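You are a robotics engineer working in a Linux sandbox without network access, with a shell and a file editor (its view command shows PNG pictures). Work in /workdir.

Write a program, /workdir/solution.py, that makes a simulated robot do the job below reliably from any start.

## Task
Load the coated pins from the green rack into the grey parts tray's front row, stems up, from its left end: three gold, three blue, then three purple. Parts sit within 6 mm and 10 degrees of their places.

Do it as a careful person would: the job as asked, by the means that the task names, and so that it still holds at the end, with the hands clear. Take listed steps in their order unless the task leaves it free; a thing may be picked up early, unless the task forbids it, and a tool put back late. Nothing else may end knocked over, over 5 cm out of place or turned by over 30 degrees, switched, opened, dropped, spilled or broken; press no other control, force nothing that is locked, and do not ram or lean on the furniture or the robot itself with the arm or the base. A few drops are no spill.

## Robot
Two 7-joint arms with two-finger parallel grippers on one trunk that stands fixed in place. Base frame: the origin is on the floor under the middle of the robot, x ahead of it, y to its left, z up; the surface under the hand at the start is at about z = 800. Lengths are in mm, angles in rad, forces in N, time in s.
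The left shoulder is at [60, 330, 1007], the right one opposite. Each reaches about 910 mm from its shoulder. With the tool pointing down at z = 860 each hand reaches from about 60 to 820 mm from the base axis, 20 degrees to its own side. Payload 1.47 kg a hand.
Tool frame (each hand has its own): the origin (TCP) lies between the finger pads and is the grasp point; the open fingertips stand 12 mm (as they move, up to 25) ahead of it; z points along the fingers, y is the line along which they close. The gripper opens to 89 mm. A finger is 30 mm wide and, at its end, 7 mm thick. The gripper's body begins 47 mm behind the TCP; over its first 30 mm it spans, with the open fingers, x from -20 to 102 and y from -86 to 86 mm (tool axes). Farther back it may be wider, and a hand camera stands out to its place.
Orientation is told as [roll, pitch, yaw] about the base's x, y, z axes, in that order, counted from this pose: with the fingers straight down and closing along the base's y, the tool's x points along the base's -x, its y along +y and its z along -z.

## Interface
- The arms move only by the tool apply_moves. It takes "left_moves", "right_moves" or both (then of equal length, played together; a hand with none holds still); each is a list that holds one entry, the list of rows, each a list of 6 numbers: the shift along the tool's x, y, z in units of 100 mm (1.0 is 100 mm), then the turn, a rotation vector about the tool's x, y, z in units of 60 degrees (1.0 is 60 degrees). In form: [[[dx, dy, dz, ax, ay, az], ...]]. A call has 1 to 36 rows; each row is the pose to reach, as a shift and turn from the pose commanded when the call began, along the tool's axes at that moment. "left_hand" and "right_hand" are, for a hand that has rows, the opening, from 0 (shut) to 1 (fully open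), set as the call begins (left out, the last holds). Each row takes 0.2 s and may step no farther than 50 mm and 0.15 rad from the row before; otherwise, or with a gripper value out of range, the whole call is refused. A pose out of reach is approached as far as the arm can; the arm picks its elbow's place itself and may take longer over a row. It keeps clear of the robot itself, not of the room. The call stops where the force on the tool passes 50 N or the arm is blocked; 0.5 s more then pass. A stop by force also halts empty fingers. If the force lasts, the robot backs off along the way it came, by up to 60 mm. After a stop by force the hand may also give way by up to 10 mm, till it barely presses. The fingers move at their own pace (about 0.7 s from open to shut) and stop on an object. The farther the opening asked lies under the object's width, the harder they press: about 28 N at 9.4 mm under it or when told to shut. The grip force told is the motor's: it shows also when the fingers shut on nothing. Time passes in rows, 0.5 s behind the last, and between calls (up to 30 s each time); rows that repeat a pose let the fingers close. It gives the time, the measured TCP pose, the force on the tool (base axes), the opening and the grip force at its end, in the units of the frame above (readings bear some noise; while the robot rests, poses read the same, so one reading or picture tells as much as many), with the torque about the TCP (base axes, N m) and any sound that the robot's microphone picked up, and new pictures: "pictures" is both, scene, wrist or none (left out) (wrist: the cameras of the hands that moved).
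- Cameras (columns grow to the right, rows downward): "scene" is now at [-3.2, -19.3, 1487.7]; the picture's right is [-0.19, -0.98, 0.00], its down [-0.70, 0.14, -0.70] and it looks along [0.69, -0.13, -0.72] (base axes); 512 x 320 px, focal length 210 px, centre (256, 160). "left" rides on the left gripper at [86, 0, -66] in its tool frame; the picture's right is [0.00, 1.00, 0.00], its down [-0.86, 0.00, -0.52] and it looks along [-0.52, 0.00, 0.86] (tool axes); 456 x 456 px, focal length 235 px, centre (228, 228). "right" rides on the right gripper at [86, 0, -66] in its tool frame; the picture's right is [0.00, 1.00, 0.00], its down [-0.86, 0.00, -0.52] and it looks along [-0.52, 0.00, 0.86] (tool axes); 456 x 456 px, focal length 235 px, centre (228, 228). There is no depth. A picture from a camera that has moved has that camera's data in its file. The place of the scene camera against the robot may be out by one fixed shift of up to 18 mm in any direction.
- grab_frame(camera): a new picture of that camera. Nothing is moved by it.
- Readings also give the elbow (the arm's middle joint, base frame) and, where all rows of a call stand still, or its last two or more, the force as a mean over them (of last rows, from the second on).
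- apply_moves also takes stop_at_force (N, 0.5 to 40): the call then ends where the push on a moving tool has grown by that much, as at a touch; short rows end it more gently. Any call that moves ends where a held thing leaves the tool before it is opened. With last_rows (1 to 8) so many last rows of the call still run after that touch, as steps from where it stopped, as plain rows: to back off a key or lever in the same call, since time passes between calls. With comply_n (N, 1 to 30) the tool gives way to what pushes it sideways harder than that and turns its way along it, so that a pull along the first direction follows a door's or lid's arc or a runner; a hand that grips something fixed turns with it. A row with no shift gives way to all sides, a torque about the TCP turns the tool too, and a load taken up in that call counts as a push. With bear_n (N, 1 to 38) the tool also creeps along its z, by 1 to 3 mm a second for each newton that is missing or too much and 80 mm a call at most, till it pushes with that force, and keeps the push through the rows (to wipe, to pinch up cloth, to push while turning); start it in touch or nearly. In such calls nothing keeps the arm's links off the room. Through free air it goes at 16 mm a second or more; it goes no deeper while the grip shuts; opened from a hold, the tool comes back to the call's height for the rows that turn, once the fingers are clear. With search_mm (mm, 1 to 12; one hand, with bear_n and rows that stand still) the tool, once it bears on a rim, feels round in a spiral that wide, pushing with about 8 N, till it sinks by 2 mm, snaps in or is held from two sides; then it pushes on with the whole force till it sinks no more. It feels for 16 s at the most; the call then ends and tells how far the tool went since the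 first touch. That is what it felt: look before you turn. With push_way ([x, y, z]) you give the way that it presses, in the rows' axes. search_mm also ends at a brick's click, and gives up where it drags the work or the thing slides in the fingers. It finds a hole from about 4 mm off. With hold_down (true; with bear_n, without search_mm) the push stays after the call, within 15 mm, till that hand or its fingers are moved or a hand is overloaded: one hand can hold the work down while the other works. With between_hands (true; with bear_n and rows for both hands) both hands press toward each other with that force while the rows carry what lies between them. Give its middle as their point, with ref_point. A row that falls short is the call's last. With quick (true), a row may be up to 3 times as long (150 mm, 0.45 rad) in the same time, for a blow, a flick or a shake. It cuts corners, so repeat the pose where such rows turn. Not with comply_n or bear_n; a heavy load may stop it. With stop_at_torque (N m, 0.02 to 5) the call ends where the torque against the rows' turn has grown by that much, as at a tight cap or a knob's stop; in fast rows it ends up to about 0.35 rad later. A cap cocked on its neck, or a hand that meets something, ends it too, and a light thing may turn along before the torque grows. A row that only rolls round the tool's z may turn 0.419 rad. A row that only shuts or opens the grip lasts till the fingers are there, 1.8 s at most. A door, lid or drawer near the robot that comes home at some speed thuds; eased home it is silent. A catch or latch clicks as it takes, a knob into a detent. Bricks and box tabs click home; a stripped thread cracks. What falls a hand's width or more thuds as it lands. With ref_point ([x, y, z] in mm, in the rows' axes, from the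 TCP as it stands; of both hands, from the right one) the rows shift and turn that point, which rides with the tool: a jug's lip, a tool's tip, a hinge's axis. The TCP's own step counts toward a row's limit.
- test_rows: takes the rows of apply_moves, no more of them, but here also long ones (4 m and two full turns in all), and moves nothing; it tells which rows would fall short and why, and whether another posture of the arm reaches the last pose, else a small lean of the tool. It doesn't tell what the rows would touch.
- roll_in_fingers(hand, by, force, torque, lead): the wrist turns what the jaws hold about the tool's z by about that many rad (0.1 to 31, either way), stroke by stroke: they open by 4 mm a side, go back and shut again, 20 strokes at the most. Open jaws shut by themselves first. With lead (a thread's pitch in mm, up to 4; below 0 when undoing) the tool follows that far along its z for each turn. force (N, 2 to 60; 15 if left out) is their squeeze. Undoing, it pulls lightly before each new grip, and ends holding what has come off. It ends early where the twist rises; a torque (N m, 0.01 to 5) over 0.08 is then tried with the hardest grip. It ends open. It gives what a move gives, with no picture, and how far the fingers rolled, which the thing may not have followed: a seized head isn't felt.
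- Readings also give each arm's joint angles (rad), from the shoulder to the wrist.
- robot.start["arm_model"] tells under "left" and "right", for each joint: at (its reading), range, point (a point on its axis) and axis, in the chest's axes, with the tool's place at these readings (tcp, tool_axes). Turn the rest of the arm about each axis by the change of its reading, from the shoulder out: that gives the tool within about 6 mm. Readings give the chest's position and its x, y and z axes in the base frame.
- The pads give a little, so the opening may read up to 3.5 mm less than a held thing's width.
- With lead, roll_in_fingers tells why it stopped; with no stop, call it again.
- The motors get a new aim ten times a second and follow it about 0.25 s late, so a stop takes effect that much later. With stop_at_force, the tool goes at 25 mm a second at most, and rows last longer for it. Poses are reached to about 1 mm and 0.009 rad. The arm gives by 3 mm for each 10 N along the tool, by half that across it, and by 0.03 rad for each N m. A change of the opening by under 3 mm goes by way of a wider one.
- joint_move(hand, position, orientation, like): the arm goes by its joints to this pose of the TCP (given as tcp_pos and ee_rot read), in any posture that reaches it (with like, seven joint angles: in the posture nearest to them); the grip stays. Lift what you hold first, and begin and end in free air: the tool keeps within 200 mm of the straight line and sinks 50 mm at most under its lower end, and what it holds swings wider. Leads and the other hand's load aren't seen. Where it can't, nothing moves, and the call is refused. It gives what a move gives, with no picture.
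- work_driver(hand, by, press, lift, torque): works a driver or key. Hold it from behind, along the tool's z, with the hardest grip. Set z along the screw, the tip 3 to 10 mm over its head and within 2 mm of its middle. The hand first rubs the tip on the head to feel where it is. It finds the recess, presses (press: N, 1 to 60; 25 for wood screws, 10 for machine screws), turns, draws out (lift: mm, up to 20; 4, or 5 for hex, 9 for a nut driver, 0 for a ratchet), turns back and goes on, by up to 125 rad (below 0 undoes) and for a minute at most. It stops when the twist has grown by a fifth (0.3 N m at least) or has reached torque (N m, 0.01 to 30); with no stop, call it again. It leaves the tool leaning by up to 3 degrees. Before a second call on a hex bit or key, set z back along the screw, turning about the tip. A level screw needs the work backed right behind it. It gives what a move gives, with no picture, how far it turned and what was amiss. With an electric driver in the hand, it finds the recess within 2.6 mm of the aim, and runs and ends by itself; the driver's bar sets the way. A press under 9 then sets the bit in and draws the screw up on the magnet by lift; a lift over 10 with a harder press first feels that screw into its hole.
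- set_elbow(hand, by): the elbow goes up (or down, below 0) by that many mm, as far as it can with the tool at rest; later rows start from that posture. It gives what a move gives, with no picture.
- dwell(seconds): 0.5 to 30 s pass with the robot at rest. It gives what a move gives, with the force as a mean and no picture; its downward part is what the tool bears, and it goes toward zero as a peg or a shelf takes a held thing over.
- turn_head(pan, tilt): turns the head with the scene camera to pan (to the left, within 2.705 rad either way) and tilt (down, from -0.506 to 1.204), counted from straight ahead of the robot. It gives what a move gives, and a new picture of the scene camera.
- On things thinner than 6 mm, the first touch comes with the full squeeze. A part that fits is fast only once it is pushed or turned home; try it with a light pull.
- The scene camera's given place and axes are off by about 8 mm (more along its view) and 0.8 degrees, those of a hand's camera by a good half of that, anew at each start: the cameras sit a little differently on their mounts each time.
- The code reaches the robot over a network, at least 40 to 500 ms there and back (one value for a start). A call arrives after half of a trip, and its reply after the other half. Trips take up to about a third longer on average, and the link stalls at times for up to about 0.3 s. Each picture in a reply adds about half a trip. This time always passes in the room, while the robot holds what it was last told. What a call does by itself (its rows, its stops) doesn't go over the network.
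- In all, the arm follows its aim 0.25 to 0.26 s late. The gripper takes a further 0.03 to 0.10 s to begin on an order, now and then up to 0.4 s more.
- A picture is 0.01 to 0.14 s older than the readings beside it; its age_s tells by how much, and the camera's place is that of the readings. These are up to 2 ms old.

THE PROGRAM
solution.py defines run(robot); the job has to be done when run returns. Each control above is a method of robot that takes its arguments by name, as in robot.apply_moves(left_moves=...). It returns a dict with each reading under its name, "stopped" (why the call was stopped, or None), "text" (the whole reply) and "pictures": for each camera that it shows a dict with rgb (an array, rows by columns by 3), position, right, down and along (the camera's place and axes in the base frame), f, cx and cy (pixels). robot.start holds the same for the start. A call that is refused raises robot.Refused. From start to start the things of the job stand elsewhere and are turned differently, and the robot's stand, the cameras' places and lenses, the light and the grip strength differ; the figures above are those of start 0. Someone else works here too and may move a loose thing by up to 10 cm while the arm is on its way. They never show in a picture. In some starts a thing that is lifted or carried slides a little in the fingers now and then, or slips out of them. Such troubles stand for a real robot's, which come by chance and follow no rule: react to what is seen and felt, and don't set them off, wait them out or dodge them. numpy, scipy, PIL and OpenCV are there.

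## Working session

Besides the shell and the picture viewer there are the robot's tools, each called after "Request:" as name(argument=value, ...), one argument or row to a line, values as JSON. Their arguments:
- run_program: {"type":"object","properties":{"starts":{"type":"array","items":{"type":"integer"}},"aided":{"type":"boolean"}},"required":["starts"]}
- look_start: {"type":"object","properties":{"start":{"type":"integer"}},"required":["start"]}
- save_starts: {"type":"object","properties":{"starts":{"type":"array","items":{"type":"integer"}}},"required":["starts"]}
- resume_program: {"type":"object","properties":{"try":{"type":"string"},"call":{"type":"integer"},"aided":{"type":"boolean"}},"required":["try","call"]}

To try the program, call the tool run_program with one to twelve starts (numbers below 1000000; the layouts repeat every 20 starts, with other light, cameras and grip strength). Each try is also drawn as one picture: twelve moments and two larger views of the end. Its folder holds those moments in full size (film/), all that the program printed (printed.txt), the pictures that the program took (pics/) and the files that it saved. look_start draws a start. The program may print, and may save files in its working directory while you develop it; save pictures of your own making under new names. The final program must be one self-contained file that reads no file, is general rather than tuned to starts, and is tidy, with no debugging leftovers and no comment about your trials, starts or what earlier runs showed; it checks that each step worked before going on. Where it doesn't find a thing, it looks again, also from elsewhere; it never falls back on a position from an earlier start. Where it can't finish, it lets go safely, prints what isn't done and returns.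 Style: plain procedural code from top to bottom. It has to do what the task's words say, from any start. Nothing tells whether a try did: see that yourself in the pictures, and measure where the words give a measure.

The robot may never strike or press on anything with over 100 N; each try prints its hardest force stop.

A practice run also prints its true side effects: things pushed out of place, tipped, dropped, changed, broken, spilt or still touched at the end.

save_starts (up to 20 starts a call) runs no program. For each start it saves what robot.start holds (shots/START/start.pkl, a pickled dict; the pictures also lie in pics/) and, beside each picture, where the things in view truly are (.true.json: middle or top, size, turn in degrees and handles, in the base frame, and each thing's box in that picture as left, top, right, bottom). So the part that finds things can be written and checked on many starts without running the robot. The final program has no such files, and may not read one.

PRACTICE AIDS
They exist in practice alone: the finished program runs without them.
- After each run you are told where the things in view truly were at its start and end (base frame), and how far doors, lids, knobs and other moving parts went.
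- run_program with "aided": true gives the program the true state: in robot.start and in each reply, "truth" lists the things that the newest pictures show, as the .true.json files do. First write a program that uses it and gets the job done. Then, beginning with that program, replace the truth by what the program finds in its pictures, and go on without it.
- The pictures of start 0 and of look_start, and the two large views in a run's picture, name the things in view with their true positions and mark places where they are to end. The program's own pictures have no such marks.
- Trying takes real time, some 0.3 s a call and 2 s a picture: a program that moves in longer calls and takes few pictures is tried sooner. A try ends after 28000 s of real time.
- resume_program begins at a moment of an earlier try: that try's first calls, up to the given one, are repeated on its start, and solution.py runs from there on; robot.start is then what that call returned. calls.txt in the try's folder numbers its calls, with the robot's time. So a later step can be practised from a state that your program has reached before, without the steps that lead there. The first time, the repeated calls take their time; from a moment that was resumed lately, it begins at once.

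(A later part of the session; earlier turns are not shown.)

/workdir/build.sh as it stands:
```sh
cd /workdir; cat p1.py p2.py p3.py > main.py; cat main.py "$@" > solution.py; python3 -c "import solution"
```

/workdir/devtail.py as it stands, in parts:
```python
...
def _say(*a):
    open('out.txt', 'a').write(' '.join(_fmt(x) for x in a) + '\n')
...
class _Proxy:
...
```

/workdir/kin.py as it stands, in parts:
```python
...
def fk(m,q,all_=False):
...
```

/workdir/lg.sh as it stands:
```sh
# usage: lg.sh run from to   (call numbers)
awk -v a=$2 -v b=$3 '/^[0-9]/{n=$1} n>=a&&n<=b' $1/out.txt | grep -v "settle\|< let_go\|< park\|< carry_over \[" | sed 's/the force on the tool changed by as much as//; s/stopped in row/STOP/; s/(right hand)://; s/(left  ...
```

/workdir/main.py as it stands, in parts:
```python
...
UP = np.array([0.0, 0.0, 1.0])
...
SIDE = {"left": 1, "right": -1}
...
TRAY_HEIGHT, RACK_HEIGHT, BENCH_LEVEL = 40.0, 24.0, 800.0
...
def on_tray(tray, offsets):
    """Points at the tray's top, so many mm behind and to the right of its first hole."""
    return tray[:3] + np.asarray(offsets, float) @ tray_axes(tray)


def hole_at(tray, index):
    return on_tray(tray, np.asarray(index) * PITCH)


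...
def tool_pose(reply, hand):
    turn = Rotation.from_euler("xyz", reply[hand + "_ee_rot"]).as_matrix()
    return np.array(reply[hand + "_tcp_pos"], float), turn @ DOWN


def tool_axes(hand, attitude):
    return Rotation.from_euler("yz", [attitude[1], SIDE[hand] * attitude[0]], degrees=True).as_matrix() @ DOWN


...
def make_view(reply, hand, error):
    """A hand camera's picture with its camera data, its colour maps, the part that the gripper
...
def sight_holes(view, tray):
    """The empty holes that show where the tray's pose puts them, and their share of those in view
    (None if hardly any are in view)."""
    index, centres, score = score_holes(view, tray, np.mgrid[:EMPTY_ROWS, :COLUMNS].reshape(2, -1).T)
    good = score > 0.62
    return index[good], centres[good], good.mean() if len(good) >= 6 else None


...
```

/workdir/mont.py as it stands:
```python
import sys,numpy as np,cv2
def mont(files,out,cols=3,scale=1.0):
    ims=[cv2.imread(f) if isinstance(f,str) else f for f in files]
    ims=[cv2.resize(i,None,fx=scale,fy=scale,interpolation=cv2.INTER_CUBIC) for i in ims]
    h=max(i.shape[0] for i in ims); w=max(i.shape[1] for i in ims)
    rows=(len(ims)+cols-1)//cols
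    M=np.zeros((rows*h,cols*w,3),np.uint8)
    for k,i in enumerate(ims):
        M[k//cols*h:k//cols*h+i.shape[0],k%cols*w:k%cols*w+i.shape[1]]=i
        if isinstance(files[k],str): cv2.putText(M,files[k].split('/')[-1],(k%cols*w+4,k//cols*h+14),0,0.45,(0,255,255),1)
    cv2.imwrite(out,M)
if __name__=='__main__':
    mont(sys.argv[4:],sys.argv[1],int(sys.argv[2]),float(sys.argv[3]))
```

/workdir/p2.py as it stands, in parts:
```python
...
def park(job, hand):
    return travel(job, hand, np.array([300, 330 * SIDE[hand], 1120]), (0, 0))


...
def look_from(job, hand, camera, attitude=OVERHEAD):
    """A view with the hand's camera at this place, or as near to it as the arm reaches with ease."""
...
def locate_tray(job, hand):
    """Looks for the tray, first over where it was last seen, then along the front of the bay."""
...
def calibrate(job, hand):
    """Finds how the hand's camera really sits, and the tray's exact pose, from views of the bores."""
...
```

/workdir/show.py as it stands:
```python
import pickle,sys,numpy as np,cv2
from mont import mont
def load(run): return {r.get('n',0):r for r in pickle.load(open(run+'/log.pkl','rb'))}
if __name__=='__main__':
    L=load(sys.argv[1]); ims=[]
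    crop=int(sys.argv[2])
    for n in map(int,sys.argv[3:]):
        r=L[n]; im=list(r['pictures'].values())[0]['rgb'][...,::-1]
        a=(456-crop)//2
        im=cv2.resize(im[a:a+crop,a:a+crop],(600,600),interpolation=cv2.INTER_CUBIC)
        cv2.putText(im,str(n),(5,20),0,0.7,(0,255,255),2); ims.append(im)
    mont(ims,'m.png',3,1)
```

View /workdir/m.png

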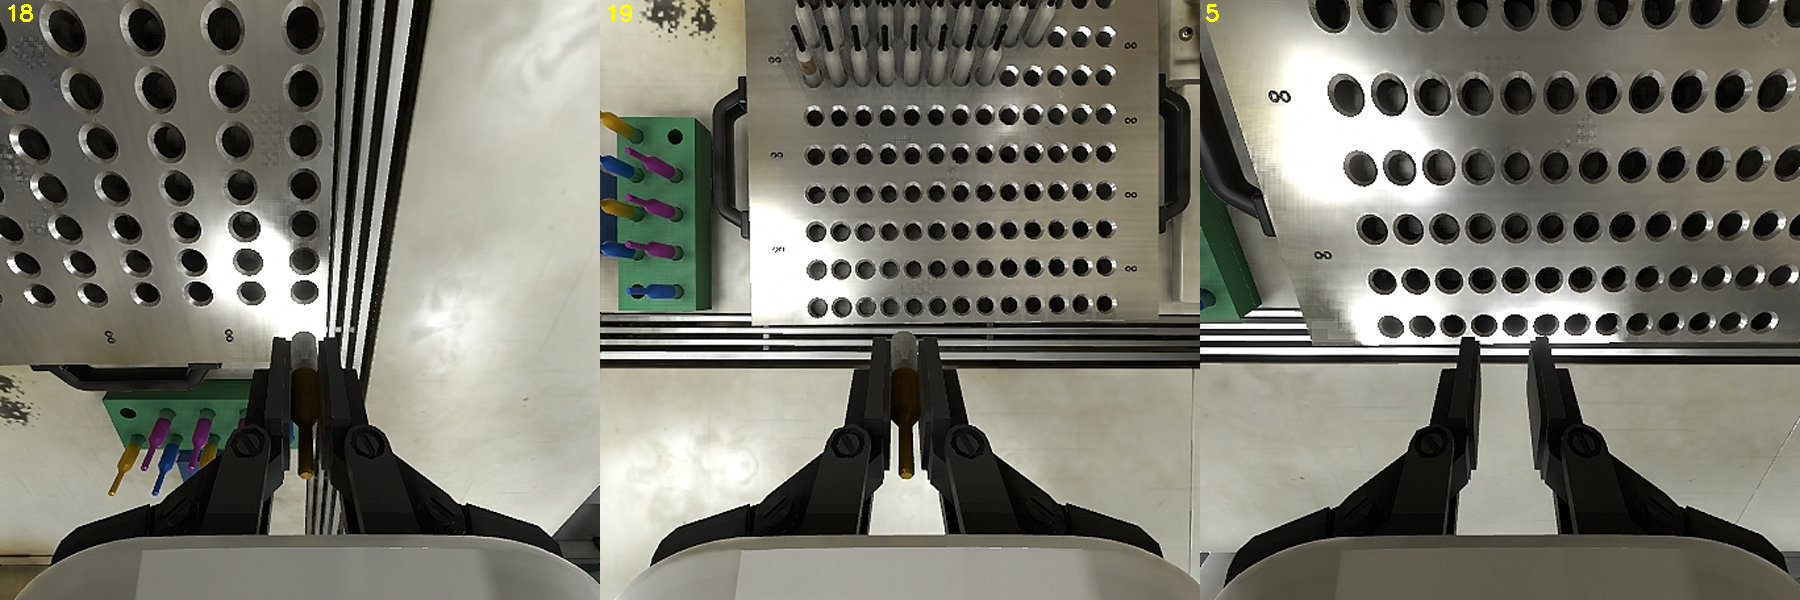

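```bash
cd /workdir && cat > exptail.py <<'E'

def run(robot):
    robot=_Proxy(robot)
    job = dict(robot=robot, reply=robot.start, hand="right", turn=dict(left=0.0, right=0.0), error={},
               aim={hand: tool_pose(robot.start, hand) for hand in SIDE},
               tray=np.array([0, 0, BENCH_LEVEL + TRAY_HEIGHT, 0]), tray_seen=False,
               racks=[], pins=[], held=None, spot=None, failed=[])
    for h in SIDE: park(job,h)
    hand='right'
    locate_tray(job,hand); calibrate(job,hand)
    tray=job['tray']; print(tray.round(3), job['error'][hand].round(1))
    def rep(tag,r):
        v=make_view(r,hand,job['error'][hand]); idx,c,sh=sight_holes(v,tray); off=c-hole_at(tray,idx)
        _say(tag,r['time_s'],np.array(r[hand+'_tcp_pos']),str(np.round(r[hand+'_ee_rot'],4)),str(np.round(v['told'][0],2)),str(np.median(off,0).round(2)[:2]),r['pictures'][hand]['age_s'])
    for attitude, height in (((180, 30), 240), ((180, 5), 175), ((135, 15), 180), ((90, 25), 185), ((50, 5), 175),((180,10),180),((90,0),155),((270,0),170)):
        side = tool_axes(hand, attitude)[:, 0] * [1, 1, 0]
        look_from(job, hand, on_tray(tray, (50,70)) + height * UP + (30 - attitude[1]) * 2 * side, attitude)
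        rep('X move',job['reply'])
        r=robot.grab_frame(camera=hand); rep('X grab',dict(job['reply'],**r))
        robot.dwell(seconds=1); r=robot.grab_frame(camera=hand); rep('X late',dict(job['reply'],**r))
    pickle.dump([robot.start] + _LOG, open('log.pkl', 'wb'))
E
sh build.sh devtail.py exptail.py
```

```text
(no output)
```

Request:
run_program(
  starts=[26,24],
  aided=true,
)

```text
start 26: the program ran to its end; ended at 76 s after 40 calls; force stops 0; side effects: none; picture: runs/014_start26/film.png
truly, at the start (base frame, mm): coated pin middle [662.0, 71.0, 840.0], turned -90.0 degrees; coated pin middle [594.0, 71.0, 840.0], turned -90.0 degrees; coated pin middle [730.0, 71.0, 840.0], turned -90.0 degrees; coated pin middle [628.0, 71.0, 840.0], turned -90.0 degrees; coated pin middle [696.0, 71.0, 840.0], turned -90.0 degrees; coated pin middle [594.0, 37.0, 840.0], turned -90.0 degrees; coated pin middle [628.0, 37.0, 840.0], turned -90.0 degrees; coated pin middle [696.0, 37.0, 840.0], turned -90.0 degrees; coated pin middle [662.0, 37.0, 840.0], turned -90.0 degrees; parts tray middle [710.0, -206.0, 820.0], turned -89.0 degrees
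truly, at the end (base frame, mm): coated pin middle [662.0, 71.0, 840.0], turned -90.0 degrees; coated pin middle [594.0, 71.0, 840.0], turned -90.0 degrees; coated pin middle [730.0, 71.0, 840.0], turned -90.0 degrees; coated pin middle [628.0, 71.0, 840.0], turned -90.0 degrees; coated pin middle [696.0, 71.0, 840.0], turned -90.0 degrees; coated pin middle [594.0, 37.0, 840.0], turned -90.0 degrees; coated pin middle [628.0, 37.0, 840.0], turned -90.0 degrees; coated pin middle [696.0, 37.0, 840.0], turned -90.0 degrees; coated pin middle [662.0, 37.0, 840.0], turned -90.0 degrees; parts tray middle [710.0, -206.0, 820.0], turned -89.0 degrees; steel pin middle [772.0, -129.0, 855.0], turned 41.0 degrees; steel pin middle [773.0, -149.0, 855.0], turned 78.0 degrees; steel pin middle [772.0, -109.0, 855.0], turned 4.0 degrees; steel pin middle [773.0, -169.0, 855.0], turned 115.0 degrees; scorched pin middle [772.0, -88.0, 855.0], turned -33.0 degrees; steel pin middle [773.0, -190.0, 855.0], turned 152.0 degrees
[ 5.82309e+02 -9.14450e+01  8.40779e+02  1.90000e-02] [-5.6 -2.9  4.6  0.3  5.7 -2.2]

start 24: the program ran to its end; ended at 78 s after 40 calls; force stops 0; side effects: none; picture: runs/014_start24/film.png
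truly, at the start (base frame, mm): coated pin middle [612.0, 21.0, 840.0], turned -90.0 degrees; coated pin middle [544.0, 21.0, 840.0], turned -90.0 degrees; coated pin middle [680.0, 21.0, 840.0], turned -90.0 degrees; coated pin middle [578.0, 21.0, 840.0], turned -90.0 degrees; coated pin middle [646.0, 21.0, 840.0], turned -90.0 degrees; coated pin middle [544.0, -13.0, 840.0], turned -90.0 degrees; coated pin middle [578.0, -13.0, 840.0], turned -90.0 degrees; coated pin middle [646.0, -13.0, 840.0], turned -90.0 degrees; coated pin middle [612.0, -13.0, 840.0], turned -90.0 degrees; pin rack middle [615.0, 120.0, 812.0], turned -90.0 degrees; infeed rack middle [612.0, 4.0, 812.0], turned -90.0 degrees; parts tray middle [660.0, -256.0, 820.0], turned -89.0 degrees
truly, at the end (base frame, mm): coated pin middle [612.0, 21.0, 840.0], turned -90.0 degrees; coated pin middle [544.0, 21.0, 840.0], turned -90.0 degrees; coated pin middle [680.0, 21.0, 840.0], turned -90.0 degrees; coated pin middle [578.0, 21.0, 840.0], turned -90.0 degrees; coated pin middle [646.0, 21.0, 840.0], turned -90.0 degrees; coated pin middle [544.0, -13.0, 840.0], turned -90.0 degrees; coated pin middle [578.0, -13.0, 840.0], turned -90.0 degrees; coated pin middle [646.0, -13.0, 840.0], turned -90.0 degrees; coated pin middle [612.0, -13.0, 840.0], turned -90.0 degrees; parts tray middle [660.0, -256.0, 820.0], turned -89.0 degrees; steel pin middle [722.0, -179.0, 855.0], turned 41.0 degrees; steel pin middle [723.0, -199.0, 855.0], turned 78.0 degrees; steel pin middle [722.0, -159.0, 855.0], turned 4.0 degrees; steel pin middle [723.0, -219.0, 855.0], turned 115.0 degrees; scorched pin middle [722.0, -138.0, 855.0], turned -33.0 degrees; steel pin middle [723.0, -240.0, 855.0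], turned 152.0 degrees
[ 5.32191e+02 -1.41683e+02  8.41307e+02  1.70000e-02] [ 2.6 -0.3 -7.1  0.8  0.4  6.1]
```

```bash
cd /workdir && grep "^X" runs/014_start26/out.txt; grep "^X" runs/014_start24/out.txt | head -12
```

```text
X move 31.6 [592.1, -160.4, 980.3] [ 0.     0.523 -3.14 ] [ 635.2 -160.3 1082.3] [-0.22 -0.12] 0.1
X grab 31.6 [592.1, -160.4, 980.3] [ 0.     0.523 -3.14 ] [ 635.3 -160.5 1082.3] [ 0.1  -0.07] 0.12
X late 31.6 [592.1, -160.4, 980.3] [ 0.     0.523 -3.14 ] [ 635.3 -160.4 1082.4] [ 0.1  -0.03] 0.12
X move 36.0 [603.9, -160.6, 941.7] [ 1.00e-03  8.90e-02 -3.14e+00] [ 685.5 -160.1 1016.9] [-0.01  0.04] 0.11
X grab 36.0 [603.9, -160.6, 941.7] [ 1.00e-03  8.90e-02 -3.14e+00] [ 685.5 -160.1 1017. ] [0.04 0.26] 0.12
X late 36.0 [603.9, -160.6, 941.7] [ 1.00e-03  8.90e-02 -3.14e+00] [ 685.5 -160.1 1017. ] [0.06 0.28] 0.1
X move 41.0 [607.9, -186.5, 934.3] [ 2.000e-03  2.580e-01 -2.356e+00] [ 656.3 -139.1 1021.7] [-0.02  0.08] 0.1
X grab 41.0 [607.9, -186.5, 934.3] [ 2.000e-03  2.580e-01 -2.356e+00] [ 656.3 -139.1 1021.7] [-0.11  0.05] 0.11
X late 41.0 [607.9, -186.5, 934.3] [ 2.000e-03  2.580e-01 -2.356e+00] [ 656.3 -139.  1021.8] [-0.07  0.12] 0.1
X move 46.1 [633.2, -202.0, 929.8] [ 0.     0.438 -1.572] [ 634.6 -151.8 1027.8] [-0.06 -0.12] 0.1
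X grab 46.1 [633.2, -202.0, 929.8] [ 0.     0.438 -1.572] [ 634.5 -151.7 1027.8] [ 0.  -0.1] 0.11
X late 46.1 [633.2, -202.0, 929.8] [ 0.     0.438 -1.572] [ 634.5 -151.7 1027.8] [-0.02 -0.16] 0.11
X move 51.0 [652.9, -183.1, 942.4] [ 0.     0.087 -0.873] [ 602.4 -121.3 1017.3] [-0.21 -0.24] 0.11
X grab 51.0 [652.9, -183.1, 942.4] [ 0.     0.087 -0.873] [ 602.3 -121.3 1017.3] [-0.25 -0.12] 0.1
X late 51.0 [652.9, -183.1, 942.4] [ 0.     0.087 -0.873] [ 602.4 -121.3 1017.3] [-0.16 -0.12] 0.1
X move 58.5 [599.4, -160.6, 940.9] [ 0.004  0.173 -3.14 ] [ 674.3 -160.2 1022.5] [-0.04  0.12] 0.11
X grab 58.5 [599.4, -160.6, 940.9] [ 0.004  0.173 -3.14 ] [ 674.4 -160.1 1022.4] [-0.02  0.07] 0.13
X late 58.5 [599.4, -160.6, 940.9] [ 0.004  0.173 -3.14 ] [ 674.3 -160.1 1022.4] [-0.08  0.08] 0.1
X move 64.6 [634.3, -186.2, 929.3] [-0.002  0.003 -1.573] [635.8 -99.7 997.2] [-0.19 -0.03] 0.11
X grab 64.6 [634.3, -186.2, 929.3] [-0.002  0.003 -1.573] [635.8 -99.7 997.2] [-0.16  0.03] 0.12
X late 64.6 [634.3, -186.2, 929.3] [-0.002  0.003 -1.573] [635.8 -99.7 997.3] [-0.22  0.03] 0.11
X move 73.4 [633.3, -134.4, 945.5] [-0.002 -0.002  1.569] [ 634.4 -220.7 1013.1] [0.21 0.58] 0.1
X grab 73.4 [633.3, -134.4, 945.5] [-0.002 -0.002  1.569] [ 634.4 -220.7 1013. ] [-0.05  0.12] 0.11
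X late 73.4 [633.3, -134.4, 945.5] [-0.002 -0.002  1.569] [ 634.4 -220.7 1013. ] [-0.03  0.17] 0.12
X move 32.7 [541.6, -210.8, 981.0] [ 2.000e-03  5.290e-01 -3.136e+00] [ 583.8 -210.4 1083.1] [-0.23  0.06] 0.04
X grab 32.7 [541.6, -210.8, 981.0] [ 2.000e-03  5.290e-01 -3.136e+00] [ 584.  -210.4 1083.1] [-0.16  0.05] 0.04
X late 32.7 [541.6, -210.8, 981.0] [ 2.000e-03  5.290e-01 -3.136e+00] [ 583.9 -210.4 1083.1] [-0.22  0.01] 0.04
X move 37.3 [553.4, -211.4, 943.9] [-0.005  0.087  3.138] [ 634.8 -211.8 1018.6] [0.06 0.18] 0.05
X grab 37.3 [553.4, -211.4, 943.9] [-0.005  0.087  3.138] [ 634.6 -211.7 1018.7] [0.02 0.21] 0.04
X late 37.3 [553.4, -211.4, 943.9] [-0.005  0.087  3.138] [ 634.6 -211.7 1018.8] [0.02 0.18] 0.04
X move 42.5 [557.5, -236.7, 935.1] [-2.000e-03  2.620e-01 -2.358e+00] [ 605.5 -189.8 1022.6] [-0.07  0.09] 0.03
X grab 42.5 [557.5, -236.7, 935.1] [-2.000e-03  2.620e-01 -2.358e+00] [ 605.6 -189.8 1022.7] [-0.   -0.02] 0.02
X late 42.5 [557.5, -236.7, 935.1] [-2.000e-03  2.620e-01 -2.358e+00] [ 605.6 -189.8 1022.6] [-0.01  0.06] 0.04
X move 47.6 [583.1, -252.1, 929.9] [ 0.     0.433 -1.575] [ 584.4 -201.5 1027.6] [-0.07 -0.23] 0.02
X grab 47.6 [583.1, -252.1, 929.9] [ 0.     0.433 -1.575] [ 584.3 -201.4 1027.7] [-0.11 -0.17] 0.04
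X late 47.6 [583.1, -252.1, 929.9] [ 0.     0.433 -1.575] [ 584.3 -201.4 1027.7] [-0.14 -0.19] 0.02
```

```bash
cd /workdir && sh lg.sh runs/013_start24 60 104 250 | grep -v "walled_in r"; python3 show.py runs/013_start24 300 19 62 73 >/dev/null 2>&1 || python3 show.py runs/013_start24 300 19 62 40
```

```text
60 take r t 169.3 [541.2,-13.0,853.4] F [-0.5,-0.3,1.0] op 11.9 24.7  
61 take r t 171.1 [540.9,-12.4,875.6] F [0.9,0.8,-0.6] op 11.9 24.9  
  < take (True {colour=blue width=12.0 foot=[4.2,0.0,44.2] axis=[-0.0,-0.0,-1.0]})
62 seat/carry_over r t 175.8 [533.2,-207.1,928.9] F [0.0,0.0,-0.1] op 11.9 25.1  
63 put/seat r t 178.6 [533.5,-207.3,894.0] F [-0.6,0.2,0.0] op 11.9 25.4  
64 put/seat r t 181.4 [533.0,-206.4,882.9] F [-0.5,0.7,1.8] op 11.9 24.8 STOP 11   
  < walled_in False
68 put/seat r t 188.4 [529.7,-207.3,893.1] F [0.2,-0.7,-0.5] op 11.9 25.2  
69 put/seat r t 189.6 [532.8,-207.2,892.6] F [0.1,-1.1,-1.1] op 11.9 24.9  
70 put/seat r t 192.2 [532.9,-206.5,882.7] F [-0.8,0.7,1.7] op 11.9 24.9 STOP 9    
  < walled_in False
73 put/seat r t 196.1 [536.0,-206.1,893.6] F [0.2,-0.4,-1.0] op 11.9 24.7  
74 put/seat r t 197.3 [533.6,-206.3,892.3] F [0.2,-0.2,-1.6] op 11.9 25.0  
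75 put/seat r t 199.8 [532.7,-206.4,882.4] F [-0.5,1.1,-1.6] op 11.9 25.3 STOP 10   
  < walled_in False
78 put/seat r t 203.8 [536.3,-207.4,893.7] F [0.7,0.2,-0.6] op 11.9 25.0  
79 put/seat r t 205.0 [533.8,-204.2,892.5] F [-0.1,0.1,0.8] op 11.9 25.0  
80 put/seat r t 207.5 [532.8,-204.8,882.5] F [-1.7,-0.5,-0.3] op 11.9 24.7 STOP 10   
  < walled_in False
83 put/seat r t 211.4 [538.2,-204.1,895.0] F [0.6,-0.6,0.2] op 11.9 25.4  
84 put/seat r t 212.9 [534.1,-208.9,893.8] F [0.8,-0.3,0.0] op 11.9 24.8  
85 put/seat r t 215.6 [534.0,-207.9,884.7] F [-0.4,2.1,1.5] op 11.9 25.0 STOP 10   
  < walled_in False
88 put/seat r t 219.7 [537.4,-210.0,892.5] F [1.1,0.3,0.5] op 11.9 24.8  
89 put/seat r t 221.4 [533.3,-201.7,892.1] F [-0.7,0.0,-1.4] op 11.9 25.0  
90 put/seat r t 223.8 [533.4,-203.4,883.9] F [0.0,-1.5,-0.1] op 11.9 24.9 STOP 9    
  < walled_in False
93 put/seat r t 227.9 [535.9,-201.5,895.7] F [1.8,0.5,-0.1] op 11.9 25.1  
94 put/seat r t 229.4 [532.4,-209.5,892.1] F [0.9,0.0,-0.5] op 11.9 24.5  
95 put/seat r t 231.7 [533.4,-208.4,885.4] F [-1.4,1.4,-0.5] op 11.9 24.6 STOP 8    
  < walled_in False
98 put/seat r t 235.6 [535.0,-209.5,895.9] F [0.2,-0.7,-1.2] op 11.9 24.6  
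  < seat False
99 put/lay_down r t 240.3 [362.6,-144.1,875.2] F [0.0,0.3,-0.6] op 11.9 25.3  
100 put/lay_down r t 242.9 [363.3,-143.4,845.7] F [-0.2,-1.3,0.8] op 11.9 25.1 STOP 10   
101 lay_down/let_go r t 244.3 [362.0,-144.5,845.8] F [-0.5,-0.3,0.6] op 19.8 0.1  
102 lay_down/let_go r t 246.1 [361.6,-145.1,896.9] F [0.5,-0.3,0.4] op 19.8 0.0  
  < lay_down [363.3,-143.4,845.7]
  < put (False 0.78)
103 locate_tray r t 248.4 [499.5,-212.3,991.3] F [0.5,0.1,-0.2] op 19.8 0.1  
  < locate_tray (True [532.5,-141.4,841.4] 0.73)
104 survey_rack r t 251.2 [530.4,-52.4,1010.3] F [-0.4,-1.4,-0.5] op 19.8 0.0  
```

```bash
cd /workdir && sh lg.sh runs/013_start26 118 135 330; grep -a "forearm" runs/013_start26/calls.txt | head -3; python3 - <<'E'
from show import load
L=load('runs/013_start26')
print(L[127]['text'])
E
```

```text
118 survey_rack/survey r t 269.4 [528.1,-16.6,936.3] F [0.1,-0.2,1.1] op 19.8 0.0  
  < survey g[582.7,-91.2,856.3]0.84 g[583.0,-111.5,856.3]0.85 b[697.5,70.7,841.8]0.96 b[629.5,70.9,842.2]0.96 b[595.5,37.4,841.5]0.92 p[697.4,36.7,841.6]0.81 p[663.5,36.7,841.6]0.80 p[629.5,36.9,841.6]0.78
  < survey_rack (True ((663.9 53.83 34.0 85.0 1.57) (666.9 169.83 64.0 38.0 1.57)))
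119 search/survey r t 290.2 [337.4,-94.2,940.5] F [0.3,0.5,-0.5] op 19.8 0.1  
120 search/survey r t 292.1 [275.3,-21.9,935.0] F [-0.1,-0.4,0.1] op 19.8 0.0  
121 search/survey r t 294.4 [276.7,-162.6,934.5] F [0.6,0.2,-0.3] op 19.8 0.2  
  < survey g[582.7,-91.2,856.3]0.84 g[583.0,-111.5,856.3]0.85 b[697.5,70.7,841.8]0.96 b[629.5,70.9,842.2]0.96 b[595.5,37.4,841.5]0.92 p[697.4,36.7,841.6]0.81 p[663.5,36.7,841.6]0.80 p[629.5,36.9,841.6]0.78 g[426.2,-92.2,806.9][100.0,0.8,-0.0]0.81
  < search None
  < next_plan {cost=7.55 hand=right place=2 foot=[-39.1,0.0,23.9] tcp=[434.8,-92.2,827.3] attitude=(179.56 -5) goal={cost=3.13 hole=(0 2) tcp=[568.9,-146.3,864.9] attitude=(135 85.0)}}
123 take r t 306.9 [435.4,-94.3,881.8] F [-0.7,-0.3,0.4] op 19.8 0.0  
124 take r t 311.1 [433.2,-91.6,827.8] F [-0.5,0.6,-0.6] op 19.8 0.1  
125 take r t 312.2 [433.6,-91.7,827.8] F [-0.9,0.0,0.7] op 12.2 25.8  
126 take r t 314.1 [433.5,-90.7,850.7] F [-0.4,0.0,0.0] op 12.2 25.8  
  < take (True {colour=gold width=12.0 foot=[-39.0,0.0,23.9] axis=[1.0,0.0,-0.1]})
127 seat/carry_over r t 319.6 [568.2,-146.5,928.6] F [0.4,-1.5,-0.8] op 12.2 25.6 STOP 24  the arm was blocked (forearm on something o 
128 seat/carry_over r t 321.5 [568.2,-146.2,931.3] F [-1.5,-0.1,0.8] op 12.2 26.1 STOP 6  the arm was blocked (forearm on something ou 
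129 seat/carry_over r t 323.1 [569.0,-146.5,934.9] F [0.3,-0.4,-0.9] op 12.2 26.0 STOP 5  the arm was blocked (forearm on something ou 
  < carry_over None
  < seat False
130 put/lay_down r t 327.8 [410.0,-31.8,879.5] F [-0.4,0.0,-0.1] op 12.2 25.7  
131 put/lay_down r t 331.4 [411.9,-34.1,827.7] F [-0.1,0.1,-0.1] op 12.2 25.8 STOP 14   
132 lay_down/let_go r t 332.6 [411.9,-34.1,827.7] F [-0.1,-0.2,0.5] op 19.4 0.0  
133 lay_down/let_go r t 334.4 [411.9,-34.1,878.2] F [-0.2,-0.3,-0.3] op 19.4 0.0  
  < lay_down [411.9,-34.1,827.7]
  < put (False 0.78)
134 locate_tray r t 337.0 [552.6,-160.2,989.8] F [-0.1,-1.6,-0.6] op 19.4 0.1  
  < locate_tray (True [582.8,-91.3,840.8] 0.79)
135 survey_rack r t 339.8 [581.1,1.0,1010.0] F [0.3,0.3,-0.5] op 19.4 0.2  
time_s: 319.6
left_tcp_pos: [300.8, 331.7, 1119.4]
left_ee_rot: [0.002, 0.002, 0.0]
left_wrist_force: [-0.2, 0.6, -0.6]
left_moment: [-0.03, 0.0, -0.01]
left_opening: 19.6
left_gripper_force: 0.1
left_joint angles: [1.004, -0.979, -0.485, 2.206, -0.414, 1.834, -2.536]
left_elbow: [-37.0, 528.6, 1209.5]
right_tcp_pos: [568.2, -146.5, 928.6]
right_ee_rot: [0.075, 1.487, -2.28]
right_wrist_force: [0.4, -1.5, -0.8]
right_moment: [-0.02, 0.0, -0.01]
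right_opening: 12.2
right_gripper_force: 25.6
right_joint angles: [-1.353, 1.787, 1.384, 2.25, -2.89, 0.154, 1.035]
right_elbow: [174.3, -596.6, 936.4]
right joints allow a turn about the tool's z of: [2.618, -4.363]
the right forearm leant on something, up to 22 N
chest position: [-0.2, 0.2, 1007.0]
chest axes: [[1.0, 0.0, 0.0], [0.0, 1.0, -0.0002], [0.0, 0.0002, 1.0]]
head pan, tilt: [-0.159, 0.775]
stops so far: 1
stopped in row 24 (right hand): the arm was blocked (forearm on something outside); the commanded pose is now the measured one
```

View /workdir/runs/013_start26/film.png

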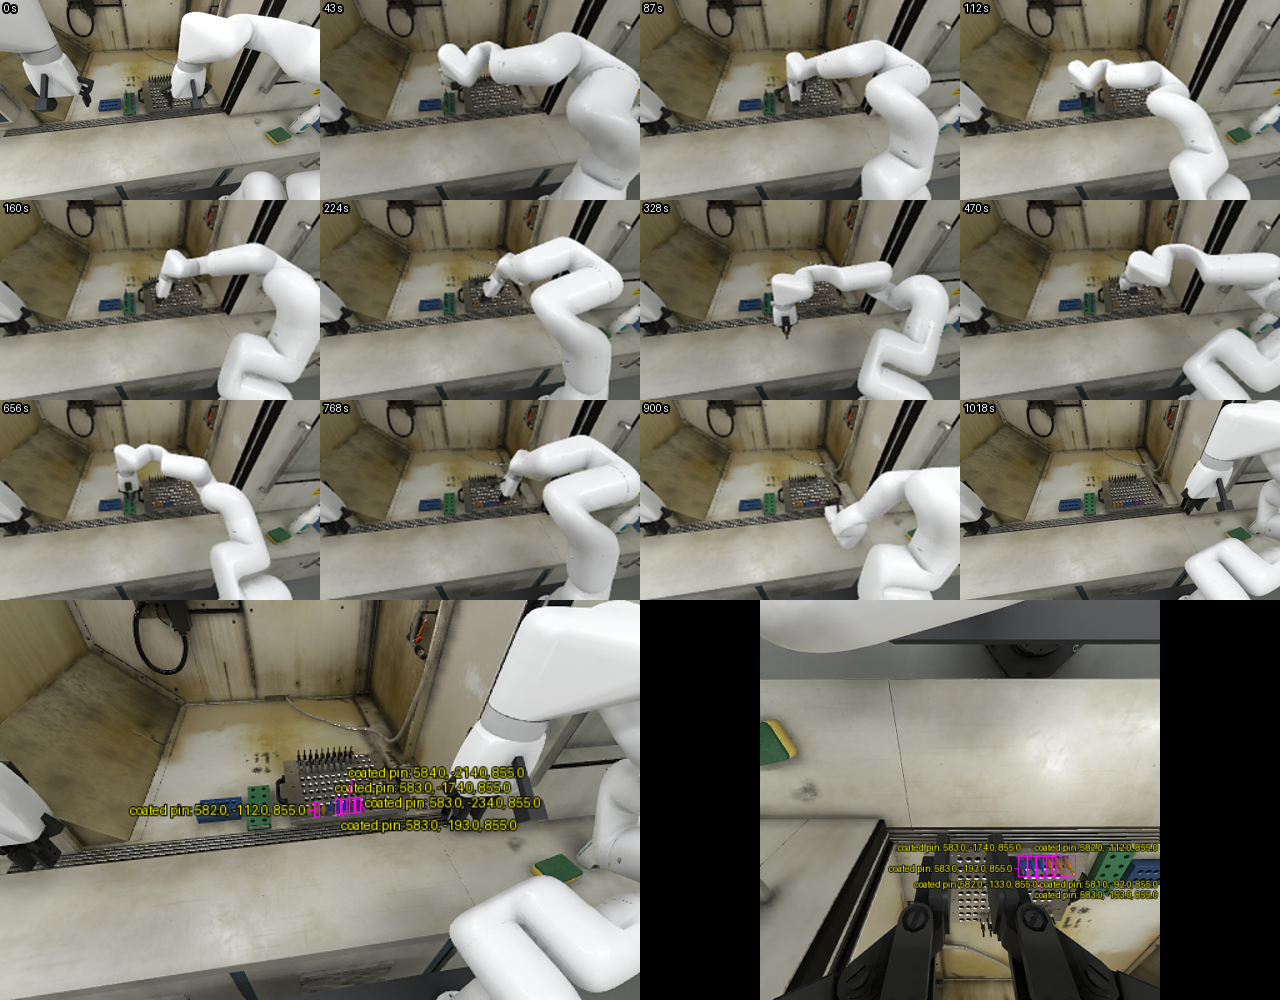

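```bash
cd /workdir && cat kin.py | head -60; ls runs/013_start26 runs/013_start26/film; cat shots/2/pics/000_scene.true.json | head -c 1500; python3 - <<'E'
import pickle
s=pickle.load(open('/workdir/shots/2/start.pkl','rb'))
print(s['arm_model']['right'])
E
```

```text
import numpy as np
from scipy.spatial.transform import Rotation as Rot
from scipy.optimize import least_squares
def fk(m,q,all_=False):
    R=np.eye(3); t=np.zeros(3); pts=[]
    for i in range(7):
        p=np.array(m['point'][i]); a=np.array(m['axis'][i]); a=a/np.linalg.norm(a)
        pts.append(R@p+t)
        Ri=Rot.from_rotvec(a*(q[i]-m['at'][i])).as_matrix()
        t=t+R@(p-Ri@p); R=R@Ri
    out=R@np.array(m['tcp'])+t+[0,0,1007], R@np.array(m['tool_axes']).T
    return out+(np.array(pts)+[0,0,1007],) if all_ else out
runs/013_start26:
calls.txt
film
film.png
log.pkl
out.txt
pics
printed.txt
solution.py

runs/013_start26/film:
00_0s.png
01_43s.png
02_87s.png
03_112s.png
04_160s.png
05_224s.png
06_328s.png
07_470s.png
08_656s.png
09_768s.png
10_900s.png
11_1018s.png
{"time_s": 0.0, "things": [{"name": "coated pin", "centre": [662.0, 71.0, 840.0], "size": [12.0, 12.0, 65.0], "yaw": -90.0, "tilt": 0, "foot_top_z": [808.0, 873.0]}, {"name": "coated pin", "centre": [594.0, 71.0, 840.0], "size": [12.0, 12.0, 65.0], "yaw": -90.0, "tilt": 0, "foot_top_z": [808.0, 873.0], "box": [200, 169, 204, 180]}, {"name": "coated pin", "centre": [730.0, 71.0, 840.0], "size": [12.0, 12.0, 65.0], "yaw": -90.0, "tilt": 0, "foot_top_z": [808.0, 873.0]}, {"name": "coated pin", "centre": [628.0, 71.0, 840.0], "size": [12.0, 12.0, 65.0], "yaw": -90.0, "tilt": 0, "foot_top_z": [808.0, 873.0]}, {"name": "coated pin", "centre": [696.0, 71.0, 840.0], "size": [12.0, 12.0, 65.0], "yaw": -90.0, "tilt": 0, "foot_top_z": [808.0, 873.0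]}, {"name": "coated pin", "centre": [594.0, 37.0, 840.0], "size": [12.0, 12.0, 65.0], "yaw": -90.0, "tilt": 0, "foot_top_z": [808.0, 873.0], "box": [210, 168, 214, 179]}, {"name": "coated pin", "centre": [628.0, 37.0, 840.0], "size": [12.0, 12.0, 65.0], "yaw": -90.0, "tilt": 0, "foot_top_z": [808.0, 873.0]}, {"name": "coated pin", "centre": [696.0, 37.0, 840.0], "size": [12.0, 12.0, 65.0], "yaw": -90.0, "tilt": 0, "foot_top_z": [808.0, 873.0]}, {"name": "coated pin", "centre": [662.0, 37.0, 840.0], "size": [12.0, 12.0, 65.0], "yaw": -90.0, "tilt": 0, "foot_top_z": [808.0, 873.0]}, {"name": "parts tray", "centre": [710.0, -206.0, 820.0], "size": [422.0, 283.0, 40.0], "yaw": -89.0, "tilt": 0, "foot_top_z": [800.0, 840.0], "handles": [[707.0, -8{'at': [1.44793, -0.4496, -0.84422, 2.01952, -0.33388, 1.43972, -2.43997], 'range': [[-3.05433, 3.05433], [-2.02458, 2.05949], [-3.05433, 3.05433], [-0.05236, 3.15905], [-3.05433, 3.05433], [-1.65806, 3.10669], [-3.05433, 3.05433]], 'point': [[60.0, -330.0, 0.0], [60.0, -330.0, 0.0], [44.4, -456.4, 263.9], [87.2, -430.0, 279.0], [370.3, -224.2, 306.9], [370.3, -224.2, 306.9], [428.4, -175.1, 209.9]], 'axis': [[0.0, 0.0, 1.0], [-0.9925, 0.1225, 0.0], [-0.0532, -0.4314, 0.9006], [-0.5769, 0.7494, 0.3249], [0.7574, 0.6397, -0.1306], [-0.6452, 0.764, 0.0], [0.0002, 0.0001, -1.0]], 'slides': [False, False, False, False, False, False, False], 'tcp': [428.4, -175.1, 60.1], 'tool_axes': [[-1.0, 0.0003, -0.0002], [0.0003, 1.0, 0.0001], [0.0002, 0.0001, -1.0]]}
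```

```bash
cd /workdir && cat > t_fk.py <<'E'
import sys,glob,numpy as np
from show import load
from kin import fk
from main import *
np.set_printoptions(suppress=True,precision=0,linewidth=200)
for run in sorted(glob.glob('runs/01[0-3]_*')):
    try: L=load(run)
    except Exception: continue
    m=L[0]['arm_model']
    for n,r in L.items():
        if n and 'args' in r and r['tag'].endswith(('carry_over','seat')):
            h='left' if 'left_moves' in r['args'] else 'right'
            p,R=tool_pose(r,h)
            lean=np.degrees(np.arctan2(R[2,0],-R[2,2]))
            if lean>45 and (r['tag'].endswith('carry_over') or p[2]<880):
                t,_,pts=fk(m[h],r[h+'_joint angles'],True)
                print(run[5:],n,h[0],p,round(lean),round(SIDE[h]*np.degrees(np.arctan2(-R[0,1],R[1,1]))%360),'el',pts[3],'w5',pts[4],'w7',pts[6],np.round(r[h+'_joint angles'],1).tolist()[4:6],'BLK' if 'blocked' in (r['stopped'] or '') else '')
E
python3 t_fk.py
```

```text
010_start8 117 r [ 513. -140.  922.] 85 180 el [ 108. -293. 1298.] w5 [ 274. -162. 1018.] w7 [ 364. -141.  936.] [-2.4, 1.2] 
010_start8 122 r [ 512. -141.  877.] 85 180 el [ 150. -264. 1283.] w5 [ 273. -155.  972.] w7 [ 363. -141.  889.] [-2.4, 1.3] 
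010_start8 129 r [ 512. -142.  876.] 85 180 el [ 150. -265. 1283.] w5 [ 274. -157.  973.] w7 [ 364. -143.  890.] [-2.4, 1.3] 
010_start8 137 r [ 512. -142.  876.] 85 180 el [ 150. -266. 1284.] w5 [ 274. -157.  974.] w7 [ 363. -142.  890.] [-2.4, 1.3] 
010_start8 145 r [ 515. -142.  877.] 85 180 el [ 152. -265. 1283.] w5 [ 276. -155.  973.] w7 [ 366. -141.  890.] [-2.4, 1.3] 
010_start8 156 r [ 511. -143.  860.] 85 180 el [ 165. -256. 1276.] w5 [ 271. -155.  957.] w7 [ 361. -142.  873.] [-2.4, 1.3] 
012_start16 67 l [567. -26. 925.] 85 225 el [ 242.  140. 1146.] w5 [ 357. -156.  997.] w7 [ 462. -131.  938.] [-1.6, 1.9] 
012_start16 69 l [566. -26. 864.] 85 225 el [ 249.  126. 1113.] w5 [ 359. -159.  940.] w7 [ 461. -131.  877.] [-1.6, 1.9] 
012_start17 36 r [562. -92. 921.] 85 180 el [ 143. -255. 1283.] w5 [ 322. -115. 1015.] w7 [412. -91. 934.] [-2.4, 1.1] 
012_start17 38 r [562. -92. 876.] 85 180 el [ 168. -223. 1263.] w5 [ 321. -107.  970.] w7 [412. -91. 888.] [-2.4, 1.2] 
012_start17 43 r [561. -92. 861.] 85 180 el [ 176. -216. 1256.] w5 [ 321. -107.  956.] w7 [412. -93. 874.] [-2.4, 1.2] 
012_start18 75 l [561. -73. 923.] 85 180 el [-30.  47. 990.] w5 [317.  -0. 964.] w7 [412. -74. 935.] [-0.2, -0.1] 
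012_start18 77 l [561. -72. 859.] 85 180 el [-27.  52. 945.] w5 [317.  -2. 906.] w7 [412. -73. 872.] [-0.1, -0.1] 
012_start18 140 l [568. -46. 926.] 85 225 el [  85.   42. 1079.] w5 [ 346. -169.  977.] w7 [ 462. -152.  939.] [-0.5, 1.3] 
012_start18 142 l [567. -48. 865.] 85 225 el [  95.   37. 1046.] w5 [ 348. -172.  920.] w7 [ 462. -153.  878.] [-0.5, 1.3] 
012_start19 60 l [568. -46. 926.] 85 225 el [  64.   34. 1036.] w5 [ 344. -167.  967.] w7 [ 463. -152.  940.] [-0.2, 1.2] 
012_start19 62 l [568. -46. 864.] 85 225 el [  72.   33. 1003.] w5 [ 344. -168.  907.] w7 [ 463. -152.  876.] [-0.2, 1.2] 
012_start4 64 r [ 511. -201.  924.] 85 180 el [ 145. -440. 1270.] w5 [ 271. -242. 1009.] w7 [ 362. -201.  937.] [-2.7, 1.3] 
012_start4 66 r [ 512. -202.  860.] 85 180 el [ 218. -425. 1241.] w5 [ 272. -239.  948.] w7 [ 362. -201.  873.] [-2.9, 1.6] 
012_start4 154 r [ 519. -255.  926.] 85 135 el [ 120. -362. 1297.] w5 [ 330. -406. 1019.] w7 [ 414. -361.  940.] [2.0, 1.2] 
012_start4 156 r [ 518. -257.  878.] 85 135 el [ 155. -427. 1272.] w5 [ 340. -417.  974.] w7 [ 413. -363.  891.] [2.0, 1.2] 
012_start4 161 r [ 518. -257.  864.] 85 135 el [ 164. -439. 1264.] w5 [ 341. -418.  961.] w7 [ 411. -362.  877.] [2.0, 1.1] 
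013_start26 127 r [ 568. -146.  929.] 85 135 el [ 172. -596.  935.] w5 [ 439. -369.  911.] w7 [ 463. -252.  941.] [-2.9, 0.2] BLK
013_start26 128 r [ 568. -146.  931.] 85 135 el [ 172. -596.  934.] w5 [ 438. -368.  912.] w7 [ 463. -252.  944.] [-2.9, 0.2] BLK
013_start26 129 r [ 569. -146.  935.] 85 135 el [ 172. -596.  934.] w5 [ 437. -367.  915.] w7 [ 463. -252.  948.] [-2.8, 0.2] BLK
013_start26 147 r [ 569. -148.  951.] 85 135 el [ 168. -597.  931.] w5 [ 433. -366.  923.] w7 [ 463. -253.  963.] [-2.7, 0.2] BLK
013_start26 148 r [ 569. -146.  953.] 85 135 el [ 169. -596.  930.] w5 [ 433. -364.  925.] w7 [ 463. -252.  965.] [-2.7, 0.2] BLK
013_start26 149 r [ 568. -144.  951.] 85 135 el [ 170. -596.  930.] w5 [ 432. -362.  924.] w7 [ 463. -250.  964.] [-2.7, 0.2] BLK
013_start26 167 r [ 563. -174.  922.] 85 180 el [ 223. -524. 1163.] w5 [ 321. -238.  985.] w7 [ 414. -174.  935.] [-2.9, 1.5] 
013_start26 169 r [ 563. -172.  876.] 85 180 el [ 247. -470. 1192.] w5 [ 323. -226.  951.] w7 [ 415. -173.  888.] [-2.9, 1.5] 
013_start26 174 r [ 563. -172.  861.] 85 180 el [ 255. -453. 1196.] w5 [ 322. -220.  941.] w7 [ 413. -171.  875.] [-2.9, 1.5] 
013_start26 321 r [ 566. -295.  921.] 85 180 el [ 123. -403. 1289.] w5 [ 326. -318. 1015.] w7 [ 417. -295.  934.] [-3.1, 1.1] 
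013_start26 323 r [ 568. -294.  878.] 86 180 el [ 172. -361. 1281.] w5 [ 328. -306.  971.] w7 [ 419. -294.  889.] [-3.1, 1.3] 
013_start26 328 r [ 567. -295.  877.] 85 180 el [ 170. -360. 1282.] w5 [ 327. -306.  972.] w7 [ 417. -295.  889.] [-3.1, 1.2] 
013_start26 333 r [ 567. -294.  877.] 85 180 el [ 171. -360. 1282.] w5 [ 328. -306.  972.] w7 [ 418. -294.  890.] [-3.1, 1.2] 
013_start26 338 r [ 571. -294.  878.] 86 180 el [ 174. -352. 1281.] w5 [ 330. -304.  970.] w7 [ 422. -294.  888.] [-3.0, 1.3] 
013_start26 343 r [ 565. -295.  861.] 85 180 el [ 187. -347. 1276.] w5 [ 325. -305.  956.] w7 [ 415. -296.  873.] [-3.1, 1.3] 
013_start29 121 l [509.   8. 921.] 85 180 el [ 158.  245. 1275.] w5 [ 269.   43. 1010.] w7 [360.   9. 934.] [-2.1, 1.3] 
013_start29 123 l [509.   9. 860.] 85 180 el [ 197.  216. 1245.] w5 [270.  36. 952.] w7 [360.   8. 873.] [-2.2, 1.4] 
```

```bash
cd /workdir && cat > t_el.py <<'E'
import sys,glob,numpy as np
from show import load
from kin import fk
from main import *
np.set_printoptions(suppress=True,precision=0,linewidth=200)
for run in sorted(glob.glob('runs/01[2-3]_*')):
    L=load(run); m=L[0]['arm_model']; lo=[]
    for n,r in L.items():
        if n and 'args' in r:
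            h='left' if 'left_moves' in r['args'] else 'right'
            lo.append((r[h+'_elbow'][2],n,r['tag'].split('/')[-1],r[h+'_elbow']))
    lo.sort(); print(run[5:],lo[0][1:],lo[len(lo)//2][0])
L=load('runs/013_start26')
for n in list(range(108,136))+list(range(160,170)):
    r=L.get(n)
    if r: print(n,r['tag'][-22:],np.array(r['right_tcp_pos']),np.array(r['right_elbow']),np.round(r['right_joint angles'],1).tolist())
E
python3 t_el.py
```

```text
012_start14 (74, 'park', [64.8, 592.0, 1151.1]) 1264.3
012_start15 (49, 'take', [311.3, -229.5, 1128.3]) 1248.2
012_start16 (149, 'survey', [-59.9, 601.0, 975.9]) 1226.6
012_start17 (69, 'take', [273.3, -178.5, 1144.9]) 1251.8
012_start18 (77, 'seat', [-27.8, 51.2, 941.3]) 1208.8
012_start19 (63, 'let_go', [71.6, 32.3, 1002.3]) 1188.2
012_start4 (147, 'survey', [-146.1, -126.5, 1078.7]) 1266.4
012_start5 (8, 'calibrate', [314.5, 274.1, 1154.7]) 1225.8
013_start20 (117, 'park', [138.5, -596.0, 1110.6]) 1280.3
013_start21 (108, 'seat', [204.4, 112.7, 1148.6]) 1230.6
013_start22 (117, 'park', [122.8, -600.6, 1116.0]) 1259.7
013_start23 (109, 'let_go', [324.4, 245.2, 1116.2]) 1177.1
013_start24 (185, 'survey', [45.2, -627.3, 1016.2]) 1234.0
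013_start25 (109, 'let_go', [205.1, 112.9, 1150.7]) 1222.2
013_start26 (148, 'carry_over', [171.5, -594.4, 930.7]) 1246.6
013_start27 (76, 'let_go', [305.9, 228.6, 1136.1]) 1201.1
013_start28 (122, 'park', [133.3, -596.9, 1110.5]) 1280.5
013_start29 (304, 'park', [77.9, 595.2, 1142.0]) 1282.7
013_start30 (127, 'park', [126.2, -599.7, 1118.1]) 1260.5
013_start31 (8, 'calibrate', [315.5, 265.2, 1144.5]) 1203.5
108 put/seat/walled_in [ 586. -149.  891.] [ 191. -231. 1254.] [-2.3, -0.4, 2.3, 1.9, 1.0, 1.1, -2.0]
109 put/seat [ 586. -148.  899.] [ 191. -235. 1256.] [-2.3, -0.4, 2.3, 1.9, 1.0, 1.1, -2.0]
110 put/lay_down [413. -93. 876.] [ 101. -307. 1301.] [-1.8, 0.0, 2.4, 2.3, -0.0, 0.8, 0.6]
111 put/lay_down [414. -93. 849.] [ 106. -285. 1297.] [-1.8, -0.1, 2.4, 2.4, 0.0, 0.7, 0.6]
112 put/lay_down/let_go [414. -93. 849.] [ 106. -285. 1297.] [-1.8, -0.1, 2.4, 2.4, 0.0, 0.7, 0.6]
113 put/lay_down/let_go [414. -93. 898.] [  99. -323. 1302.] [-1.8, 0.1, 2.4, 2.3, -0.1, 0.9, 0.6]
114 locate_tray [ 550. -162.  990.] [  83. -364. 1303.] [-2.0, 0.2, 2.4, 2.3, -0.6, 0.6, 0.8]
115 survey_rack [ 580.   -1. 1010.] [ 124. -239. 1284.] [-1.9, -0.2, 2.5, 1.9, -0.3, 0.7, 0.8]
116 survey_rack/survey [587.  52. 940.] [ 145. -185. 1251.] [-1.9, -0.4, 2.6, 1.8, -0.2, 0.6, 0.8]
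117 survey_rack/survey [527. 124. 936.] [ 125. -164. 1247.] [-1.8, -0.5, 2.6, 1.7, -0.2, 0.7, 1.0]
118 survey_rack/survey [528. -17. 936.] [ 112. -253. 1293.] [-1.7, -0.2, 2.4, 2.2, -0.4, 0.5, 1.0]
119 search/survey [337. -94. 940.] [  60. -461. 1273.] [-1.7, 0.6, 2.7, 2.7, -1.0, 0.9, 1.5]
120 search/survey [275. -22. 935.] [  94. -414. 1291.] [-1.5, 0.4, 2.7, 2.6, -0.9, 1.0, 1.8]
121 search/survey [ 277. -163.  934.] [  54. -577. 1176.] [-1.7, 1.1, 2.7, 3.0, -1.0, 1.2, 1.6]
123 take [435. -94. 882.] [ 198. -404. 1260.] [-0.8, 0.5, 1.5, 2.2, -0.5, 1.1, 0.9]
124 take [433. -92. 828.] [ 224. -398. 1248.] [-0.7, 0.6, 1.3, 2.2, -0.6, 0.9, 1.0]
125 take [434. -92. 828.] [ 224. -398. 1248.] [-0.7, 0.6, 1.3, 2.2, -0.6, 0.9, 1.0]
126 take [434. -91. 851.] [ 212. -398. 1254.] [-0.7, 0.5, 1.4, 2.2, -0.6, 1.0, 1.0]
127 put/seat/carry_over [ 568. -146.  929.] [ 174. -597.  936.] [-1.4, 1.8, 1.4, 2.2, -2.9, 0.2, 1.0]
128 put/seat/carry_over [ 568. -146.  931.] [ 172. -595.  931.] [-1.4, 1.8, 1.4, 2.3, -2.9, 0.2, 1.0]
129 put/seat/carry_over [ 569. -146.  935.] [ 172. -595.  931.] [-1.4, 1.8, 1.4, 2.3, -2.8, 0.2, 1.0]
130 put/lay_down [410. -32. 880.] [ 291. -434. 1164.] [-0.6, 1.0, 1.6, 2.1, -1.0, 1.4, 1.4]
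131 put/lay_down [412. -34. 828.] [ 302. -429. 1149.] [-0.6, 1.1, 1.5, 2.1, -1.0, 1.3, 1.4]
132 put/lay_down/let_go [412. -34. 828.] [ 302. -429. 1149.] [-0.6, 1.1, 1.5, 2.1, -1.0, 1.3, 1.4]
133 put/lay_down/let_go [412. -34. 878.] [ 288. -430. 1167.] [-0.6, 1.0, 1.6, 2.1, -1.0, 1.4, 1.4]
134 locate_tray [ 553. -160.  990.] [ 202. -513. 1192.] [-1.1, 0.9, 1.9, 2.2, -1.4, 1.2, 1.2]
135 survey_rack [ 581.    1. 1010.] [ 277. -383. 1206.] [-0.5, 0.8, 1.6, 1.8, -1.4, 1.3, 1.3]
160 search/survey [276.  36. 934.] [ 250. -368. 1231.] [-0.5, 0.8, 1.9, 2.4, -1.3, 1.4, 2.1]
161 search/survey [ 275. -104.  935.] [ 237. -519. 1154.] [-1.0, 1.2, 2.3, 2.8, -1.2, 1.6, 1.9]
163 take [407. -34. 882.] [ 313. -445. 1107.] [-0.6, 1.2, 1.7, 2.1, -1.1, 1.6, 1.5]
164 take [407. -33. 828.] [ 324. -445. 1094.] [-0.6, 1.3, 1.6, 2.1, -1.2, 1.5, 1.5]
165 take [407. -33. 828.] [ 324. -445. 1094.] [-0.6, 1.3, 1.6, 2.1, -1.2, 1.5, 1.5]
166 take [407. -32. 850.] [ 318. -444. 1097.] [-0.6, 1.3, 1.7, 2.1, -1.2, 1.5, 1.5]
167 put/seat/carry_over [ 563. -174.  922.] [ 223. -524. 1163.] [-1.1, 1.0, 1.4, 2.7, -2.9, 1.5, 2.1]
168 put/seat [ 564. -172.  883.] [ 240. -471. 1194.] [-0.9, 0.8, 1.2, 2.6, -2.9, 1.5, 2.4]
169 put/seat [ 563. -172.  876.] [ 248. -473. 1190.] [-0.9, 0.8, 1.2, 2.6, -2.9, 1.5, 2.4]
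```

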